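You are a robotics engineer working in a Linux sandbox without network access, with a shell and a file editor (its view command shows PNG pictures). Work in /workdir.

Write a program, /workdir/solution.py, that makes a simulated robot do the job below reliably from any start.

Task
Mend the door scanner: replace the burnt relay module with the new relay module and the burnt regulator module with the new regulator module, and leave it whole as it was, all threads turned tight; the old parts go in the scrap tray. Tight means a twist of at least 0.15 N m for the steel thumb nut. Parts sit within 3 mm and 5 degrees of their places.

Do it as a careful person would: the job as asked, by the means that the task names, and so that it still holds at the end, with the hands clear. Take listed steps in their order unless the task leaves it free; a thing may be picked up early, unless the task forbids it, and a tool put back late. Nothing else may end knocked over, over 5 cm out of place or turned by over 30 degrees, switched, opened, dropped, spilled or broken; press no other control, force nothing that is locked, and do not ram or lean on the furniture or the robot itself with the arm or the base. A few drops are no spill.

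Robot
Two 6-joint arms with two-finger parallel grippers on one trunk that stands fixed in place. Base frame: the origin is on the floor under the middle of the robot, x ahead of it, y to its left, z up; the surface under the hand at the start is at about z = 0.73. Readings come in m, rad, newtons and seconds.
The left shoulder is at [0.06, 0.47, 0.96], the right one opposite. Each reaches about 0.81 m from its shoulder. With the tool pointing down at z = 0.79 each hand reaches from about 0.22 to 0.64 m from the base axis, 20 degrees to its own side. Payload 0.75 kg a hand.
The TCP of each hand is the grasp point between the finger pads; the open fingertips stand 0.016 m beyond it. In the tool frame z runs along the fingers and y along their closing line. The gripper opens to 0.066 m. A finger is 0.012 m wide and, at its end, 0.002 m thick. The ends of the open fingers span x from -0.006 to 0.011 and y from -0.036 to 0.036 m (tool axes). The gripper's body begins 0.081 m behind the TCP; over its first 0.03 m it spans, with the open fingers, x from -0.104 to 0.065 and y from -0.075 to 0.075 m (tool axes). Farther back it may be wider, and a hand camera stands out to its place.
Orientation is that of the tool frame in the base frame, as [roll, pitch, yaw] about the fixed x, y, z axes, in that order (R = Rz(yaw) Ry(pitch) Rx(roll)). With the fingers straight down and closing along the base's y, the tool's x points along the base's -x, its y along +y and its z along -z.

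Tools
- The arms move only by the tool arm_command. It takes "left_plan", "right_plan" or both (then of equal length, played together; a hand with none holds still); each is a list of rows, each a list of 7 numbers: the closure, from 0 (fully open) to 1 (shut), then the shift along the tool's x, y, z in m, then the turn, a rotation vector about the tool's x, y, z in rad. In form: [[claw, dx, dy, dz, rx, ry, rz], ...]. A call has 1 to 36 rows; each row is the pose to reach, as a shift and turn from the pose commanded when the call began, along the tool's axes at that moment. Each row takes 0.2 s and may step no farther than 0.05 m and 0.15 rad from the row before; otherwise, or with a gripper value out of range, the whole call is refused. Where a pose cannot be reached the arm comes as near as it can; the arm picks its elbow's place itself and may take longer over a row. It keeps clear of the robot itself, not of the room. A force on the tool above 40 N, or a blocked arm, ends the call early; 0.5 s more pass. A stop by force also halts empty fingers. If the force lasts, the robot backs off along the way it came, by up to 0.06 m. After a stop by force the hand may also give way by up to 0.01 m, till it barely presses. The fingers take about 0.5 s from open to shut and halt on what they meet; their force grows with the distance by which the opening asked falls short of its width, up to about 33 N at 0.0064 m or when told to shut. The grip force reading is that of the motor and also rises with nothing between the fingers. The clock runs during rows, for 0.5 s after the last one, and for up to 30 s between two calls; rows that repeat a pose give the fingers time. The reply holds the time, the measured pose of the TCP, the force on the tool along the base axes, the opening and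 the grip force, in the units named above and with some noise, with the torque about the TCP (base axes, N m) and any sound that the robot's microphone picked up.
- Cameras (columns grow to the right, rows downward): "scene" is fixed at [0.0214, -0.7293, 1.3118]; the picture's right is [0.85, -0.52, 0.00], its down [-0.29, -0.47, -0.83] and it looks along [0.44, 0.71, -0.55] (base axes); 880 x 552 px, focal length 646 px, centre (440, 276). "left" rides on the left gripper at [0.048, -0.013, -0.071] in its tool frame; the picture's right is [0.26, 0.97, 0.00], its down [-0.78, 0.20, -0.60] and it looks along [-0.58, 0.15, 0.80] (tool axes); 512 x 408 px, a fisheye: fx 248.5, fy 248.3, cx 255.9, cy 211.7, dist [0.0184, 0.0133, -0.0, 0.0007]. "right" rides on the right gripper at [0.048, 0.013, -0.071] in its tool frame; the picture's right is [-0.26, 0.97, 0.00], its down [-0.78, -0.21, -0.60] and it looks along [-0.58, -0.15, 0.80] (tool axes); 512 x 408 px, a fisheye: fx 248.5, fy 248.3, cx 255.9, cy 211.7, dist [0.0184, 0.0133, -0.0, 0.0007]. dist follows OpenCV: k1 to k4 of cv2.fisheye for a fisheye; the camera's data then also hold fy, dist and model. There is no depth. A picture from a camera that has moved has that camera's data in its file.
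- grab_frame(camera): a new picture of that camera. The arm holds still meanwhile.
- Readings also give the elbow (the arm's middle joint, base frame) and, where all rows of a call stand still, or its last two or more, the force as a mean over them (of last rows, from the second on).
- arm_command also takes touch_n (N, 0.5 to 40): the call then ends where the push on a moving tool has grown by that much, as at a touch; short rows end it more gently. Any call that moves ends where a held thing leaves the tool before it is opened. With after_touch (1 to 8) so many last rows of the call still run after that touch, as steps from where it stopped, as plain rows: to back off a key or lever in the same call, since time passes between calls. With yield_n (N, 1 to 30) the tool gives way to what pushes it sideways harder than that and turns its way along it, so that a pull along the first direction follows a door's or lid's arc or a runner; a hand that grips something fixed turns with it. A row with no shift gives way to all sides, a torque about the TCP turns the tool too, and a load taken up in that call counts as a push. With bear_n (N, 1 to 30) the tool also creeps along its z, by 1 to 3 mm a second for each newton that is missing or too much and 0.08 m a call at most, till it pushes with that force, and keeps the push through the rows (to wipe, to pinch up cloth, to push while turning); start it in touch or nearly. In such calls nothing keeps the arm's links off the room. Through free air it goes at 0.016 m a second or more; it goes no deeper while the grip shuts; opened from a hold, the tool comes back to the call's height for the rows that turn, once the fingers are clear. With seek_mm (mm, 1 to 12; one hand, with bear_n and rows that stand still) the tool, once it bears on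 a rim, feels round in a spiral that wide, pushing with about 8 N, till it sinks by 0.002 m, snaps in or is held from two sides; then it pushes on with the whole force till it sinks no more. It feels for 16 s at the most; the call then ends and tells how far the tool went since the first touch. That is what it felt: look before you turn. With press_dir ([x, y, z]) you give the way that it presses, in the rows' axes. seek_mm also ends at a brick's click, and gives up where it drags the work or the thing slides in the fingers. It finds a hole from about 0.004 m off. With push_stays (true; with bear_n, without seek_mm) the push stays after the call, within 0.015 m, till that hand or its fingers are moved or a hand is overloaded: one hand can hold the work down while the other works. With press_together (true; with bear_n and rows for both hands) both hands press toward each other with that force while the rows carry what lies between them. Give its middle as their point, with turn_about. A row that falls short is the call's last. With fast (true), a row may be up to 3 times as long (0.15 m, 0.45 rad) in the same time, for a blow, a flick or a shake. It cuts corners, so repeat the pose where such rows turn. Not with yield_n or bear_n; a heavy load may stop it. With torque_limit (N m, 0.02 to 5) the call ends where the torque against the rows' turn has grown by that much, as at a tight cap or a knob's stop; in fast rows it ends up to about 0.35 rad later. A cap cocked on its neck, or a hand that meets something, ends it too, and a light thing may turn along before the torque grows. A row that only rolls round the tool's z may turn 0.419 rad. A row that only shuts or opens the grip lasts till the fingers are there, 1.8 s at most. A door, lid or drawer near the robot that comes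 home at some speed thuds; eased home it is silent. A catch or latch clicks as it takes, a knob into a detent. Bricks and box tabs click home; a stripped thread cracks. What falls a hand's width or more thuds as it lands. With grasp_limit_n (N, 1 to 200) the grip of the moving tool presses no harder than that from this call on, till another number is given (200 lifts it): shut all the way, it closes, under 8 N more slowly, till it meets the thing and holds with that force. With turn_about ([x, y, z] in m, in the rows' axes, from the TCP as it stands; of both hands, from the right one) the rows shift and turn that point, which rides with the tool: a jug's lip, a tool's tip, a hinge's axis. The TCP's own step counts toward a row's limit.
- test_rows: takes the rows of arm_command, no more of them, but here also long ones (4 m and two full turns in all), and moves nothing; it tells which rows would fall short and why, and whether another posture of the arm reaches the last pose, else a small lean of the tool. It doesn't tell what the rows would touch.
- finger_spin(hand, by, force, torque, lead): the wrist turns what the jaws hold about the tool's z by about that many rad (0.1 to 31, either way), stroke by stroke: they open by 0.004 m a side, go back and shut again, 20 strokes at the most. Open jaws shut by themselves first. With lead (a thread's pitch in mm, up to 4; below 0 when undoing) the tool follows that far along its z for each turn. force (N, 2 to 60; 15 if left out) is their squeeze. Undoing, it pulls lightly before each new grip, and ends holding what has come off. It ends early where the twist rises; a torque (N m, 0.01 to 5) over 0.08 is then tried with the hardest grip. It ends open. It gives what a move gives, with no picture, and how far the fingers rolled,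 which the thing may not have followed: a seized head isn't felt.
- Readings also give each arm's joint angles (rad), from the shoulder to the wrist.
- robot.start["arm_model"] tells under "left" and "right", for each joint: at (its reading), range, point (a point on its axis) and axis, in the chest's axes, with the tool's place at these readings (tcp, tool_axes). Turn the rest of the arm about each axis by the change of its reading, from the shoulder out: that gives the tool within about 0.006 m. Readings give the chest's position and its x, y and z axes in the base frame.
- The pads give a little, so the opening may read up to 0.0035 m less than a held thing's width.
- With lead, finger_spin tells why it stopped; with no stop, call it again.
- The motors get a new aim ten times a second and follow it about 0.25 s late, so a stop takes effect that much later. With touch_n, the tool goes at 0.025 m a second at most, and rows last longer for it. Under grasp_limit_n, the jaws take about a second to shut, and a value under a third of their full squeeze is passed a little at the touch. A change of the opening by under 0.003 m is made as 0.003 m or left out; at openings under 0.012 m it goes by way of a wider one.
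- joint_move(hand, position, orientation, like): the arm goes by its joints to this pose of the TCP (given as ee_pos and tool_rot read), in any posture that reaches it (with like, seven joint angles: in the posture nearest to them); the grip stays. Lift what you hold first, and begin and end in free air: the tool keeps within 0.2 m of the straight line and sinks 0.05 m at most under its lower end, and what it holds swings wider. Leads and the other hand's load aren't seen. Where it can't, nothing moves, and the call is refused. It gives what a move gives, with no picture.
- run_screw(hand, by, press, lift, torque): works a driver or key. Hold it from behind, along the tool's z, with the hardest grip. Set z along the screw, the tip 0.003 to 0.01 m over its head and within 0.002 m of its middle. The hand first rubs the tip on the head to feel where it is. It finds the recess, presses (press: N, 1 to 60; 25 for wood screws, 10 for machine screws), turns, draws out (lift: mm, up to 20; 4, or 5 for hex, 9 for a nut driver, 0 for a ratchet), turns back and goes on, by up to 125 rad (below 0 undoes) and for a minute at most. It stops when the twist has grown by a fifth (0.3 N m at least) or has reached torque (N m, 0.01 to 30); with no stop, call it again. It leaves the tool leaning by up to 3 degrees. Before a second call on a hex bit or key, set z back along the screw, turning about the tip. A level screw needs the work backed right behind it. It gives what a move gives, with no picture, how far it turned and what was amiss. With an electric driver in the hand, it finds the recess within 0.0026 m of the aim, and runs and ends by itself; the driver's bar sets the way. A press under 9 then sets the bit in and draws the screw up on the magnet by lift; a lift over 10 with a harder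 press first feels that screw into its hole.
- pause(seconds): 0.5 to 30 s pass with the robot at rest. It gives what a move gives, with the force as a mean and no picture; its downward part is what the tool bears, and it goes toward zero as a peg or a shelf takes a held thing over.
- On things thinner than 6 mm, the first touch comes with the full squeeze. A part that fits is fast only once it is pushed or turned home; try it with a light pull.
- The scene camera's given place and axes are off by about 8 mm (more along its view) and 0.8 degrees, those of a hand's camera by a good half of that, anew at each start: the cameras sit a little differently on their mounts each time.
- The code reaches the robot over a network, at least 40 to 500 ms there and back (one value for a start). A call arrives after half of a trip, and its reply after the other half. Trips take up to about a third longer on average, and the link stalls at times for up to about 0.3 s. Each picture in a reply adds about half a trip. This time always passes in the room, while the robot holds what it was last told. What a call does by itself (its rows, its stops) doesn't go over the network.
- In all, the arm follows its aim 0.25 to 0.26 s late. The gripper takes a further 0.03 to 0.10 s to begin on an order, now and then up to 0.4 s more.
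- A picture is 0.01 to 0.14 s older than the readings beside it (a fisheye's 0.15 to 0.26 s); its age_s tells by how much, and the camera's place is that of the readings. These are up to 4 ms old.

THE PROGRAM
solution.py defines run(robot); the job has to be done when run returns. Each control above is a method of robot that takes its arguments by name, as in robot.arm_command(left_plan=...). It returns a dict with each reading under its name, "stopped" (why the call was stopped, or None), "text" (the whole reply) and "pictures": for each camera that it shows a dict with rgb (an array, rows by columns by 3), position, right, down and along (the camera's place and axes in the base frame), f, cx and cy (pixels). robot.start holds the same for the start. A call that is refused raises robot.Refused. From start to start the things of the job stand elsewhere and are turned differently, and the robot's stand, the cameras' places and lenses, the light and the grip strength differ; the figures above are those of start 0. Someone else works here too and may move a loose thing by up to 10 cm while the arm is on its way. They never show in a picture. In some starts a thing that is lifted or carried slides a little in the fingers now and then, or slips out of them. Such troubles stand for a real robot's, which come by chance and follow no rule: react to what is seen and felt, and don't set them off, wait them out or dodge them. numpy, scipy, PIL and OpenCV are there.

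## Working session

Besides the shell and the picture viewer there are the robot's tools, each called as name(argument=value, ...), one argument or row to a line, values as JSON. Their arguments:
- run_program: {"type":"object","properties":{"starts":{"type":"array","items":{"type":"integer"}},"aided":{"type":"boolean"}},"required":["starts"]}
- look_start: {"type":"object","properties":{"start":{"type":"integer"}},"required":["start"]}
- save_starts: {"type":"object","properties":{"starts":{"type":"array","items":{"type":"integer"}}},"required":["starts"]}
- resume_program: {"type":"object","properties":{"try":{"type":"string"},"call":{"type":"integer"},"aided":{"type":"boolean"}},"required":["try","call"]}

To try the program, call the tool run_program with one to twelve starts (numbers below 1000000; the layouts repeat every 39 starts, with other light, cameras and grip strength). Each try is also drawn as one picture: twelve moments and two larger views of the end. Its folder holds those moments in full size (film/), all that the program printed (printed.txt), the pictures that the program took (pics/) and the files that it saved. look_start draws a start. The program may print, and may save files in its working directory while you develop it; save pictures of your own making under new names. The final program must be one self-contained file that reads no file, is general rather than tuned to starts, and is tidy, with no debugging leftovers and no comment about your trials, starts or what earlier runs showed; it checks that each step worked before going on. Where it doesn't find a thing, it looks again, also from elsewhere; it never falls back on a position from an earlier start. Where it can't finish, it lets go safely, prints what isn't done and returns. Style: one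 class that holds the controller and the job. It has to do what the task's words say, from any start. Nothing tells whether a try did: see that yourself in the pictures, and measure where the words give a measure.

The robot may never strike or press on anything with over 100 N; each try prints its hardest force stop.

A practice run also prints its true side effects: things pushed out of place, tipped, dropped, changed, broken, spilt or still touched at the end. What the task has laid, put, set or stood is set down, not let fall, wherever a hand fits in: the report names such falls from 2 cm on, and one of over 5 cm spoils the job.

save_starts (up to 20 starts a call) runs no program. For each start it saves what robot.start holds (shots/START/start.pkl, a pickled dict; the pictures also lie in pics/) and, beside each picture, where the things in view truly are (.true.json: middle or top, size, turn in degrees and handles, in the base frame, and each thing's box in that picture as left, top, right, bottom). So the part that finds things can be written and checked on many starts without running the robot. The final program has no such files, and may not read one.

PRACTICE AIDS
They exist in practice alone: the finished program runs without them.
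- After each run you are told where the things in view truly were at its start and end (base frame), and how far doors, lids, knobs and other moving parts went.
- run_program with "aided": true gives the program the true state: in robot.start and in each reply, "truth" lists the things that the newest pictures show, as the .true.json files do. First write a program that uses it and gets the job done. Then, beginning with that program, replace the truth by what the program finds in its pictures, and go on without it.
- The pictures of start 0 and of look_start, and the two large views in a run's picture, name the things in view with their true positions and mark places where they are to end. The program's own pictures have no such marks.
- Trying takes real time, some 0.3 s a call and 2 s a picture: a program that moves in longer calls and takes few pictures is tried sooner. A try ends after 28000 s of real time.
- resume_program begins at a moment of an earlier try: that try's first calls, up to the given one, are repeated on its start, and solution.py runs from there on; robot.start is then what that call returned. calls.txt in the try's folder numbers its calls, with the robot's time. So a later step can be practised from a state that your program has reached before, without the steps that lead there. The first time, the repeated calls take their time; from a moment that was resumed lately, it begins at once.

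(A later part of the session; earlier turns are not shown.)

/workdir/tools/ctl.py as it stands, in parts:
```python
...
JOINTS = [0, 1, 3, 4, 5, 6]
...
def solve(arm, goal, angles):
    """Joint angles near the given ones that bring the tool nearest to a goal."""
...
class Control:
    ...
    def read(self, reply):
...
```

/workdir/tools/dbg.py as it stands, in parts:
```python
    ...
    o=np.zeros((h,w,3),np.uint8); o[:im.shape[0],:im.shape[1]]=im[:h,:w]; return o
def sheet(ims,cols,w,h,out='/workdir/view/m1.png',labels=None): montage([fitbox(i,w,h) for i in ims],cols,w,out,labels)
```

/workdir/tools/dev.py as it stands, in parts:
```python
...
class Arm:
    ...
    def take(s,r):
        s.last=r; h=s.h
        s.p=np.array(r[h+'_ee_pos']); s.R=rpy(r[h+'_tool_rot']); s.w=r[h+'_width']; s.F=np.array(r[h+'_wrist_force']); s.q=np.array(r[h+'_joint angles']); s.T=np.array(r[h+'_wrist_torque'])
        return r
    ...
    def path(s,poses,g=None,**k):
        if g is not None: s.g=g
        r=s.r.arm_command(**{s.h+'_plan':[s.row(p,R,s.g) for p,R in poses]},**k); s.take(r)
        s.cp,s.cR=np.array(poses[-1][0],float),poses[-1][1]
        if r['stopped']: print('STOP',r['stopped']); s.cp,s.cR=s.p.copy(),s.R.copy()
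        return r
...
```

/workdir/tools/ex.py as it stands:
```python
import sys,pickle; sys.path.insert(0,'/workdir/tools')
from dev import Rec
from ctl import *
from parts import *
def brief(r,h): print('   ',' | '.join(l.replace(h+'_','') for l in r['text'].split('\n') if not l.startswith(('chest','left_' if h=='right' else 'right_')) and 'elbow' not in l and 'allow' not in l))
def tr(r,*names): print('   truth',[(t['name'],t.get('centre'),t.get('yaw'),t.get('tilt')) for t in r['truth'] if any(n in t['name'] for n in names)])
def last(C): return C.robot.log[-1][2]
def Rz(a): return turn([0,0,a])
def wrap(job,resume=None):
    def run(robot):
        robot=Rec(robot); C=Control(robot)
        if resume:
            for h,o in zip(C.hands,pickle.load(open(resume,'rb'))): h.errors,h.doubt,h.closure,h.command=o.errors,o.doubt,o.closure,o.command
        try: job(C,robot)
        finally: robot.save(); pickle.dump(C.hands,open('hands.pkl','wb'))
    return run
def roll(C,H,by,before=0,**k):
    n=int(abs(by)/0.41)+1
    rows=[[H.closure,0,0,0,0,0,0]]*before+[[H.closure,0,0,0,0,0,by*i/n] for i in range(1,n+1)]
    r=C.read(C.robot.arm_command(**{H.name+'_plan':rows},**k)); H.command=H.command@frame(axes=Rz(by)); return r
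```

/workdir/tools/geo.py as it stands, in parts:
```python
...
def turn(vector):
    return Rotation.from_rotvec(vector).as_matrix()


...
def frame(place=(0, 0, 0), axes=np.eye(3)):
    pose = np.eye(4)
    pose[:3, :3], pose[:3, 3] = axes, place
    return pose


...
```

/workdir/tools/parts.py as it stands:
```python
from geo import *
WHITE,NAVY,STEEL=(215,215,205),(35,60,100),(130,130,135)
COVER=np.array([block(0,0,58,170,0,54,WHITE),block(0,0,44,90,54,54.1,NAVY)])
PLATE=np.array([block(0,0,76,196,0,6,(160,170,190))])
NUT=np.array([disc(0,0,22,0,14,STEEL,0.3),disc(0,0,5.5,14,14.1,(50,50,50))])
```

```bash
cd /workdir && head -64 runs/009_start2/printed.txt
```

```text
0 [ 0.3902 -0.061   0.8486]
   settle 0 [-0.7 -0.4  3.4 11.6 -3.3 -1.3] [ -1.3 -15.3  16.3   5.  -12.   -1.5] [[-1, -14, 15, 4, -11, -1], [3, 13, 11, 4, 5, 7]]
   settle 1 [-0.6  3.1  4.7  8.  -1.8  1.9] [ 3.2 -4.1 -9.2  3.8  6.  -0. ] [[0, -16, 10, 7, -8, -1], [2, 15, 6, 4, 2, 7]]
   settle 2 [-0.8  0.8  0.8  2.2  0.4  1.8] [ 1.5 -1.8  0.3  1.8 -0.  -0.9] [[1, -17, 10, 8, -8, -1], [2, 15, 6, 4, 2, 7]]
   settle 3 [ 0.2  1.3 -0.2 -2.5 -0.1  3.7] [  1.8   5.9 -10.3  -1.7   6.3  -1.3] [[2, -13, 10, 7, -8, -1], [2, 14, 6, 4, 2, 7]]
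   settle 4 [-0.2  1.1  1.3  4.6  5.7 -1.4] [-1.2  1.  -6.7  7.8  5.7 -2.3] [[1, -13, 6, 11, -4, -1], [2, 14, 8, 0, 4, 7]]
1 [ 0.393  -0.0597  0.847 ]
   settle 0 [ 1.   0.4  0.   1.2  1.  -1.4] [-1.6  3.4 -6.4  1.6  2.7 -0.7] [[1, -10, 1, 12, -2, -2], [3, 15, 9, 1, 4, 7]]
   settle 1 [-0.5 -0.3  0.2 -2.1 -2.9  3.6] [ 1.7 -2.4  3.6 -3.8 -1.4 -0.6] [[1, -12, 3, 10, -3, -2], [2, 14, 8, 0, 4, 7]]
   settle 2 [ 1.3 -0.5  1.2 -2.  -0.5 -0.2] [-1.9  0.7 -5.7 -1.7  6.2 -1.1] [[0, -11, 0, 9, 0, -2], [2, 14, 5, 1, 1, 7]]
   settle 3 [ 0.8 -0.2  0.3 -0.9 -1.4  1.7] [-0.8  0.9 -2.9 -1.7  1.8 -1.9] [[0, -11, -2, 8, 1, -2], [2, 15, 7, 1, 2, 7]]
   settle 4 [-0.1 -0.6 -1.  -1.1 -1.3  1.8] [ 0.  -0.5  4.3 -1.7 -3.8 -1.2] [[0, -11, 1, 7, -1, -2], [2, 14, 5, 1, 1, 7]]
2 [ 0.3935 -0.0593  0.8473]
   settle 0 [-0.2  0.2  0.  -2.4 -0.2  3.7] [ 1.1  1.4 -2.8 -1.7  3.1 -2.1] [[1, -10, 1, 6, -1, -2], [2, 15, 5, 2, 1, 7]]
3 [ 0.3951 -0.0692  0.8598]
   settle 0 [-0.3 -0.2  0.3  3.4  4.6  1.3] [-2.  -1.5  1.8  6.1  0.1 -5.2] [[-1, -11, 2, 10, -1, -5], [2, 15, 6, 1, 1, 4]]
   settle 1 [-0.   1.   0.3  3.1 -2.3  2.1] [ 1.2 -0.4 -0.2  0.2 -3.2 -1.1] [[0, -11, 2, 10, -1, -5], [2, 15, 6, 1, 1, 5]]
   settle 2 [ 1.2  0.1  1.7  2.  -0.8  1. ] [-1.9 -0.5 -5.   0.7  3.5 -3.1] [[-1, -11, 2, 10, 1, -5], [1, 15, 6, 1, 0, 5]]
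   settle 3 [ 0.2  0.6 -0.7  1.2  1.  -7.7] [-0.2  2.7 -2.4  1.7 -0.6  7. ] [[-1, -9, 1, 10, 0, -1], [1, 15, 7, 1, -1, 3]]
   settle 4 [ 0.5  0.6  0.9  2.7 -0.9  2.3] [-0.3 -0.1 -2.9  1.1  0.3 -2.9] [[-1, -10, -1, 11, 0, -2], [1, 15, 8, 1, -1, 2]]
4 [ 0.3936 -0.0674  0.8599]
   settle 0 [-0.5  0.6 -0.7  1.7  0.8  2.4] [ 0.9  0.9  0.8  1.8 -2.5 -2.1] [[-1, -9, -1, 12, -1, -2], [1, 15, 7, 2, -1, 2]]
   settle 1 [ 1.1  0.9  1.3  1.2 -4.9  1.2] [ 0.6  0.5 -5.5 -3.2  0.9  0.4] [[0, -9, -4, 10, -1, -2], [2, 15, 5, 1, -2, 2]]
   settle 2 [-0.6 -1.1 -0.4 -2.5 -2.3  1.2] [ 0.9 -3.7  8.2 -3.5 -4.1  0.7] [[0, -11, 1, 8, -1, -2], [2, 14, 2, 2, -2, 2]]
   settle 3 [-0.3 -0.5 -0.5  0.3 -3.6  1.2] [ 0.7 -3.5  8.2 -2.6 -7.2  0.4] [[1, -13, 6, 7, -5, -2], [2, 16, 5, 3, 0, 2]]
   settle 4 [-0.1  0.8  0.4  2.1  5.7  1.2] [-1.   3.1 -7.1  6.   6.  -4.2] [[0, -11, 1, 10, -1, -2], [2, 15, 3, 2, -1, 2]]
5 [ 0.3933 -0.0682  0.8596]
   settle 0 [-0.6 -0.2 -0.2 -1.3  2.6  1.3] [ 0.1  0.1  0.3  1.2  2.2 -1.5] [[0, -11, 1, 11, 0, -3], [2, 15, 3, 2, 0, 2]]
   settle 1 [-0.3  0.2 -0.3  1.2  0.8  0.4] [ 0.1 -0.1  1.1  1.5 -1.4 -0.7] [[0, -11, 1, 11, -1, -3], [2, 15, 3, 2, -1, 2]]
   settle 2 [ 0.4 -0.4 -0.4 -2.  -3.2  2.4] [ 0.4 -0.1  1.8 -4.  -2.2 -0.7] [[0, -11, 3, 10, -2, -3], [2, 15, 4, 2, 0, 2]]
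   settle 3 [ 0.4 -0.4 -0.4 -2.  -3.2  2.4] [ 0.4 -0.1  1.8 -4.  -2.2 -0.7] [[0, -11, 4, 8, -4, -3], [2, 15, 4, 3, 1, 2]]
   settle 4 [-0.5  0.1 -0.3  4.   3.6 -0.8] [-1.1 -1.   3.1  5.5 -2.8 -2. ] [[0, -11, 6, 10, -5, -3], [2, 15, 5, 2, 1, 2]]
6 [ 0.395  -0.0744  0.8691]
   settle 0 [ 0.3 -0.4  2.   0.5 -2.6  6.7] [-0.3 -4.3  0.7 -1.8  1.5 -6.4] [[0, -14, 7, 9, -4, -8], [2, 16, 5, 1, 2, 3]]
   settle 1 [-0.  -0.2 -1.1 -3.8  2.9 -2.1] [-0.1  4.1 -3.6 -0.3  4.2  2.1] [[0, -11, 4, 9, -2, -6], [2, 15, 4, 1, 3, 3]]
   settle 2 [ 1.1  1.   2.4  2.3 -3.7 -4. ] [ 0.1 -0.4 -7.6 -1.4  3.9  4.6] [[0, -11, 0, 9, 1, -4], [2, 15, 8, 1, 4, 5]]
   settle 3 [ 0.1 -0.4 -1.  -0.7 -1.6  3. ] [ 0.  -0.2  3.8 -1.7 -4.1 -2.4] [[0, -11, 3, 8, -2, -5], [2, 15, 7, 2, 3, 4]]
   settle 4 [ 0.9  0.8  2.2  2.  -3.4 -4. ] [ 0.2 -0.8 -6.3 -1.4  3.4  4.6] [[0, -11, -1, 8, 0, -3], [2, 15, 4, 2, 2, 2]]
7 [ 0.3869 -0.0801  0.8686]
   settle 0 [-0.9 -1.3 -1.8 -0.8  0.1 -3.2] [-0.1 -2.9 11.5 -0.5 -7.9  3.3] [[0, -13, 8, 7, -6, -1], [2, 16, 6, 2, 3, 3]]
   settle 1 [ 0.3 -0.1 -0.  -3.   2.5  1.8] [-0.5  3.2 -5.7 -0.   6.4 -2.3] [[0, -11, 4, 7, -2, -2], [2, 15, 5, 2, 1, 3]]
8 [ 0.3865 -0.0798  0.8688]
   settle 0 [-0.2  0.3  0.4 -3.1  2.6  1.8] [ 0.6  2.6 -6.1 -0.   7.5 -1.3] [[0, -9, 1, 7, 2, -2], [2, 16, 7, 2, 5, 3]]
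9 [ 0.3823 -0.0675  0.8866]
   settle 0 [ 0.2  0.5  1.8  6.8 -4.1 -2.8] [-0.1 -5.9  4.4  1.1 -6.3  2.4] [[0, -14, 5, 7, -3, 0], [2, 15, 7, 2, 4, 3]]
   settle 1 [-0.1  0.7 -0.2 -0.5  4.7  4.4] [-0.4  4.5 -7.2  3.5  6.1 -5.7] [[0, -12, 0, 9, 1, -4], [2, 14, 4, 3, 1, 2]]
   settle 2 [ 0.3  0.1 -0.2 -6.   2.4  2.4] [ 0.3  5.7 -9.4 -1.9  9.9 -1.5] [[0, -8, -5, 8, 6, -5], [2, 16, 7, 3, 5, 2]]
   settle 3 [-0.5  1.  -0.4  6.7  1.3 -2.5] [-0.1 -1.2  3.6  5.4 -6.7  1. ] [[0, -9, -3, 11, 2, -5], [2, 15, 6, 1, 3, 2]]
   settle 4 [-0.3  0.2 -0.5  3.4  0.6 -0.7] [-0.4 -1.4  4.2  2.7 -5.1 -0.3] [[0, -10, 0, 12, -1, -5], [2, 16, 8, 2, 5, 2]]
10 [ 0.3843 -0.0655  0.8851]
   settle 0 [ 0.6 -0.5  0.4 -3.9  0.8 -0.7] [-0.9  2.2 -5.1 -1.9  6.5  0.3] [[-1, -9, -4, 11, -1, -5], [2, 17, 10, 2, 5, 2]]
   settle 1 [-0.4 -1.4 -0.6 -5.8  0.8 -0.5] [ 0.1 -0.9  3.7 -3.1  2.1  1.4] [[-1, -9, -1, 10, 0, -5], [2, 17, 9, 3, 6, 2]]
   settle 2 [ 1.6  0.8  0.5  1.9 -4.9 -0.6] [-0.4  2.4 -5.9 -2.7 -1.1  0.9] [[-1, -8, -4, 8, 0, -5], [2, 16, 7, 3, 6, 2]]
   settle 3 [-1.6 -0.   0.7  2.2  5.7 -4.6] [ 0.2 -3.3  3.5  6.1  1.6  3.2] [[-1, -10, -2, 11, 1, -5], [2, 14, 5, 2, 5, 2]]
   settle 4 [-0.   0.8  0.5  6.4 -3.3 -2.7] [ 0.4 -3.5  4.7  1.5 -8.2  2.7] [[-1, -12, 1, 12, -4, -3], [2, 16, 7, 3, 2, 3]]
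11 [ 0.3826 -0.0654  0.8852]
   settle 0 [ 1.8 -0.8 -1.2 -3.5 -0.7  4.4] [-2.6  4.9 -4.5 -2.8  1.9 -6.3] [[-2, -8, -3, 11, -3, -7], [1, 15, 6, 2, 2, 2]]
   settle 1 [ 1.  -1.9 -0.2 -7.   1.4 -2.8] [-2.5  1.9 -2.6 -3.4  7.1  1.2] [[-3, -7, -4, 9, 1, -7], [2, 15, 7, 3, 4, 1]]
   settle 2 [-0.8 -0.1  0.4  5.5 -0.4 -4.6] [-0.2 -6.   9.5  3.2 -7.9  3.6] [[-3, -12, 3, 11, -4, -7], [2, 14, 5, 2, 2, 1]]
   settle 3 [-0.2 -0.8  0.2 -1.9  0.5 -0.6] [-0.3 -1.5  2.2 -0.8  1.2  0.5] [[-3, -13, 4, 10, -3, -6], [2, 14, 5, 2, 2, 2]]
   settle 4 [ 0.1 -0.3  1.6 -1.7 -0.5  1.2] [ 0.1 -1.4 -2.9 -1.5  5.3 -0.7] [[-3, -14, 2, 10, 0, -6], [2, 15, 5, 2, 4, 2]]
12 [ 0.3971 -0.0681  0.8556]
   settle 0 [-1.8  1.1  0.1  1.4 -1.3  2.1] [ 4.  -2.9  4.9 -0.1 -3.9  2. ] [[-1, -16, 5, 10, -3, -5], [1, 14, 3, 2, 5, 1]]
   settle 1 [-0.2 -0.5 -1.  -1.1  1.7  1.1] [-0.7  0.7  2.1  0.7 -0.9 -2. ] [[-1, -15, 6, 10, -4, -5], [1, 14, 4, 2, 5, 1]]
```

```bash
cd /workdir && cat > tools/lagan.py <<'E'
import sys; sys.path.insert(0,'/workdir/tools')
from ex import *
import matplotlib; matplotlib.use('Agg'); import matplotlib.pyplot as plt
log=pickle.load(open(sys.argv[1],'rb'))
class R: start=log[0][2]
C=Control(R); H=C.hands[int(sys.argv[2])]
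rec=[]; 
for n,k,r in log[1:]:
    if n!='arm_command': continue
    q0=H.angles.copy(); C.read(r)
    if H.name+'_plan' in k:
        row=k[H.name+'_plan'][-1]; H.command=H.command@frame(row[1:4],turn(row[4:]))
        qc=solve(H.arm,H.command,H.angles)
        rec.append((q0,H.angles.copy(),qc,np.array(r[H.name+'_joint angles'])[JOINTS]))
rec=np.array(rec)
np.set_printoptions(linewidth=200,precision=1,suppress=True)
for i in range(1,min(40,len(rec))):
    print(i,'dcmd',(rec[i,2]-rec[i-1,2])*1e3,'dq',(rec[i,3]-rec[i-1,3])*1e3,'lag',(rec[i,2]-rec[i,3])*1e3,'ref-raw',(rec[i,1]-rec[i,3])*1e3)
fig,ax=plt.subplots(2,3,figsize=(15,8))
for j in range(6):
    a=ax.flat[j]; a.scatter(np.clip((rec[1:,3,j]-rec[:-1,3,j])*1e3,-25,25),(rec[1:,2,j]-rec[1:,3,j])*1e3,c=np.arange(len(rec)-1)); a.set_title('j%d'%(j+1)); a.grid()
plt.tight_layout(); plt.savefig('view/m1.png',dpi=70)
E
python3 tools/lagan.py runs/009_start2/log.pkl 1
```

```text
Traceback (most recent call last):
  File "/workdir/tools/lagan.py", line 3, in <module>
    import matplotlib; matplotlib.use('Agg'); import matplotlib.pyplot as plt
    ^^^^^^^^^^^^^^^^^
ModuleNotFoundError: No module named 'matplotlib'
```

```bash
cd /workdir && sed -i '/matplotlib/d; /^fig/,$d' tools/lagan.py && python3 tools/lagan.py runs/009_start2/log.pkl 1
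```

```text
1 dcmd [ -7.5 -41.5  37.5   4.9 -22.8   5. ] dq [ -6. -10.  25.   2. -18.   0.] lag [ -0.7 -31.5  17.6  11.1 -10.5  -2.8] ref-raw [ 0.4 -0.3  1.3 -0.9 -0.1 -1.4]
2 dcmd [  6.3  -4.1 -21.5   2.9  10.9  -0. ] dq [ 2. -2. -9.  1.  7.  0.] lag [  3.7 -33.6   5.1  12.9  -6.5  -2.8] ref-raw [ 0.1 -0.7  0.8  0.2 -1.1 -0.5]
3 dcmd [ 1.2 -1.7  6.3  1.3 -2.5  0. ] dq [ 0. -9. 11.  4. -7.  0.] lag [  4.9 -26.3   0.4  10.2  -2.1  -2.8] ref-raw [-0.2  0.7  0.4 -0.3 -0.5 -0.1]
4 dcmd [ 1.3 33.6 -6.  -9.3  2.5  0. ] dq [ 2.  5. -4. -9.  0.  0.] lag [ 4.1  2.2 -1.6  9.9  0.4 -2.8] ref-raw [ 0.8  0.5  0.8 -0.8  0.2  0.9]
5 dcmd [ -7.8  13.3 -23.6   8.3   9.9  -8.9] dq [ -2.  11. -17.   5.   9.  -4.] lag [-1.7  4.5 -8.2 13.2  1.3 -7.7] ref-raw [ 0.8 -0.5  0.3  0.4 -0.9  0.9]
6 dcmd [-1.4  3.3 -6.2  1.3  2.4  6. ] dq [ -3.   5. -11.   5.   3.   0.] lag [-0.   2.9 -3.4  9.5  0.7 -1.7] ref-raw [0.5 0.2 1.4 0.7 0.2 0.8]
7 dcmd [  6.1 -31.2  19.4  -2.8  -9.2  -0. ] dq [ 3. -3. 11. -1. -8.  2.] lag [  3.1 -25.4   5.    7.7  -0.4  -3.7] ref-raw [ 1.1  0.1 -0.4 -0.3  0.5 -0.7]
8 dcmd [ -5.2  29.  -16.6  -1.5   8.6   0. ] dq [ 0.  0. -4.  0.  5.  0.] lag [-2.1  3.7 -7.6  6.2  3.2 -3.7] ref-raw [-0.  -0.1  0.8 -0.3 -0.   0.1]
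9 dcmd [-0.6  0.9 -2.8 -1.2  1.7  0. ] dq [-2.  1. -7.  0.  5.  0.] lag [-0.8  3.6 -3.5  5.  -0.2 -3.7] ref-raw [ 1.1  0.3  0.6 -0.3  0.5 -0.6]
10 dcmd [-0.4  1.6  4.6 -1.2 -1.5 -0.4] dq [ 0.  0.  2.  0. -3.  0.] lag [-1.1  5.2 -0.8  3.8  1.3 -4.1] ref-raw [-0.3  0.5  0.8 -0.3 -0.5 -0.2]
11 dcmd [-13.6 -68.5  36.3  -0.9  10.5 312.7] dq [-12. -36.  28.  -7.  12. 309.] lag [ -2.7 -27.4   7.5   9.9  -0.2  -0.4] ref-raw [ 0.4 -0.9 -0.9 -0.9 -0.  -0. ]
12 dcmd [ -1.5  -1.5   1.8   6.3  -0.9 -13.5] dq [-3. -2.  2.  5.  2. -5.] lag [ -1.2 -26.9   7.2  11.2  -3.1  -8.9] ref-raw [ 0.3 -0.  -0.8 -0.   1.2  0.9]
13 dcmd [ 4.6 15.  -6.2 -0.7 -1.   3.6] dq [ 3.  0.  5.  0. -6.  1.] lag [  0.4 -11.9  -3.9  10.5   1.9  -6.4] ref-raw [ 0.3  0.  -1.1 -0.5  0.5  1.9]
14 dcmd [ -4.  -15.4  -5.9   0.    2.5  -4.6] dq [-2. -4. -4. -2.  4. -8.] lag [ -1.6 -23.3  -5.9  12.5   0.3  -2.9] ref-raw [ 0.6  0.8  0.3  0.5  0.6 -0.2]
15 dcmd [ 1.1 32.1 -2.4  0.9  0.1 11.9] dq [ 0.  4.  0.  0.  0. 10.] lag [-0.5  4.8 -8.2 13.4  0.4 -1.1] ref-raw [ 0.7 -0.4  0.8  1.1 -0.3 -0.2]
16 dcmd [ 5.6  1.4 -6.   0.8  1.1 -0.2] dq [ 4.  0. -7.  0.  5.  4.] lag [ 1.   6.2 -7.2 14.2 -3.5 -5.3] ref-raw [-0.1  0.1  0.9  0.5 -0.7 -0.8]
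17 dcmd [ 0.7  0.9 15.8  1.2  0.3 -1.7] dq [ 0.  0.  7.  5. -5. -4.] lag [ 1.7  7.1  1.5 10.4  1.8 -3. ] ref-raw [0.2 0.5 0.2 0.4 0.8 0.7]
18 dcmd [  0.4   0.5 -15.7  -4.1  -0.7   1.9] dq [  0.   5. -15.   0.   7.   0.] lag [ 2.1  2.6  0.8  6.4 -6.  -1. ] ref-raw [-0.1 -0.3  1.5  0.7 -1.2  0.4]
19 dcmd [  0.6 -31.8  12.2  -3.1   1.6  -0. ] dq [0. 0. 1. 0. 2. 0.] lag [  2.7 -29.2  12.    3.3  -6.4  -1. ] ref-raw [ 0.  -0.4  0.4 -0.1 -0.   0.8]
20 dcmd [ 0.5 -3.5  8.  -1.9 -6.4 -0. ] dq [  2.  -7.  14. -10. -13.   5.] lag [  1.2 -25.8   6.1  11.4   0.3  -6. ] ref-raw [-0.2 -0.1  1.8  1.2 -0.3  0.3]
21 dcmd [-4.7 30.3 -7.8  7.7 -0.2 -2.1] dq [-2.  0. -1.  7.  0. -3.] lag [-1.5  4.5 -0.7 12.1  0.1 -5.1] ref-raw [ 0.1  0.3  1.  -1.   0.4  0.1]
22 dcmd [  1.8 -14.8   3.5   1.    2.1   0.6] dq [0. 0. 0. 0. 4. 0.] lag [  0.3 -10.3   2.8  13.1  -1.8  -4.5] ref-raw [ 0.2  0.6  0.2 -1.2  0.1 -0.7]
23 dcmd [0.  0.  3.2 1.  0.1 0. ] dq [0. 0. 0. 3. 0. 0.] lag [  0.3 -10.3   6.   11.1  -1.7  -4.5] ref-raw [-0.2  0.6 -0.5  1.2  0.8 -0.7]
24 dcmd [ 1.7 -0.   1.8 -6.1 -2.   0. ] dq [0. 0. 0. 0. 0. 0.] lag [  1.9 -10.3   7.8   5.   -3.7  -4.5] ref-raw [-0.2  0.6 -0.5  1.2  0.8 -0.7]
25 dcmd [ 0.3 -0.   1.7 -3.4 -1.9  0. ] dq [ 2.  0.  0. -8.  0.  0.] lag [  0.3 -10.3   9.5   9.6  -5.6  -4.5] ref-raw [-0.7  1.5 -1.7 -0.3  1.5  0.6]
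26 dcmd [ -13.9  -39.7   14.8    7.3   13.2 -396.5] dq [ -13.  -19.   12.    7.    9. -391.] lag [ -0.6 -31.   12.3   9.9  -1.4 -10. ] ref-raw [ 1.5 -1.   0.5 -0.3  1.   1.4]
27 dcmd [ 1.4 -4.2  0.7 -4.2  1.4 -5.8] dq [ 0. -9.  3.  0. -2. -7.] lag [  0.8 -26.2  10.    5.8   2.   -8.7] ref-raw [ 1.3 -0.3  1.8 -1.8  0.3 -0. ]
28 dcmd [  0.   34.5 -12.2   1.2   3.7   7. ] dq [ 0.  4.  5.  0.  0. -2.] lag [ 0.8  4.2 -7.2  7.   5.7  0.3] ref-raw [ 1.1  0.2  0.8 -0.7  0.6 -0.5]
29 dcmd [ -0.  -15.5  -7.6  -1.4   3.5   4.4] dq [  0.   0. -12.   0.   9.   7.] lag [  0.8 -11.3  -2.8   5.6   0.1  -2.2] ref-raw [ 1.2 -0.1  1.4 -0.4 -0.3 -0.5]
30 dcmd [  0.    0.   17.4  -1.2  -9.6 -10.1] dq [ 0.  0. 12.  0. -9. -7.] lag [  0.8 -11.3   2.6   4.3  -0.4  -5.3] ref-raw [ 1.   0.6 -0.5 -0.7  1.1 -0.6]
31 dcmd [  6.6 -48.8  56.5  -0.9 -25.7  13.7] dq [  6. -32.  46.  -2. -18.   5.] lag [  1.4 -28.1  13.1   5.4  -8.1   3.4] ref-raw [ 0.3  0.9 -1.6  0.4  1.5  0.8]
32 dcmd [-1.7 -2.9 11.3  1.7 -7.3  3.1] dq [  0.  -5.  16.   0. -12.   6.] lag [ -0.3 -26.    8.3   7.1  -3.4   0.5] ref-raw [ 0.7 -0.2 -0.4 -0.1 -0.8  0.3]
33 dcmd [  2.5  32.6 -14.5   0.    8.8  -3.6] dq [ 0.  0.  0.  0. -2.  0.] lag [ 2.2  6.7 -6.1  7.1  7.3 -3.1] ref-raw [ 0.5 -0.2  0.4 -0.1  0.3  0.2]
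34 dcmd [ 21.8   7.6 -77.2   0.6  73.1 759.2] dq [ 22.  14. -82.   0.  81. 752.] lag [ 2.   0.3 -1.3  7.7 -0.5  4.1] ref-raw [ 0.6 -0.6  0.7 -0.6 -1.   1.3]
35 dcmd [ -1.8 -36.8  17.8   2.1 -13.3   2.2] dq [  0. -12.  12.  -3. -12.   9.] lag [  0.2 -24.5   4.5  12.8  -1.9  -2.7] ref-raw [ 0.8  1.   0.3 -0.  -1.4  0.3]
36 dcmd [ -1.7  31.8 -14.9   3.1   8.6  -8.2] dq [ 0.  0.  2.  5. -4. -4.] lag [ -1.5   7.3 -12.4  10.9  10.8  -6.9] ref-raw [ 0.2 -0.2  0.5  0.4 -1.2  0.2]
37 dcmd [ 3.4  5.6 -9.2 -7.3  9.2  0.8] dq [  0.   7. -13.  -7.  16.  -2.] lag [ 1.9  5.9 -8.6 10.6  4.  -4.1] ref-raw [ 0.6 -0.3  0.6  0.1 -0.5 -0.4]
38 dcmd [ -1.6 -32.1  16.3   6.9 -12.5  -0. ] dq [ 0.  0.  0.  3. -2.  0.] lag [  0.3 -26.2   7.7  14.5  -6.5  -4.1] ref-raw [ 0.8 -0.2 -0.  -0.2 -0.2  1. ]
39 dcmd [ -2.1  42.6 -28.1   2.2   4.5  -0.5] dq [ 0.  9. -7.  5. -7. -1.] lag [ -1.8   7.4 -13.4  11.7   5.   -3.7] ref-raw [ 0.9 -0.8  0.2 -0.6 -0.6  0.8]
```

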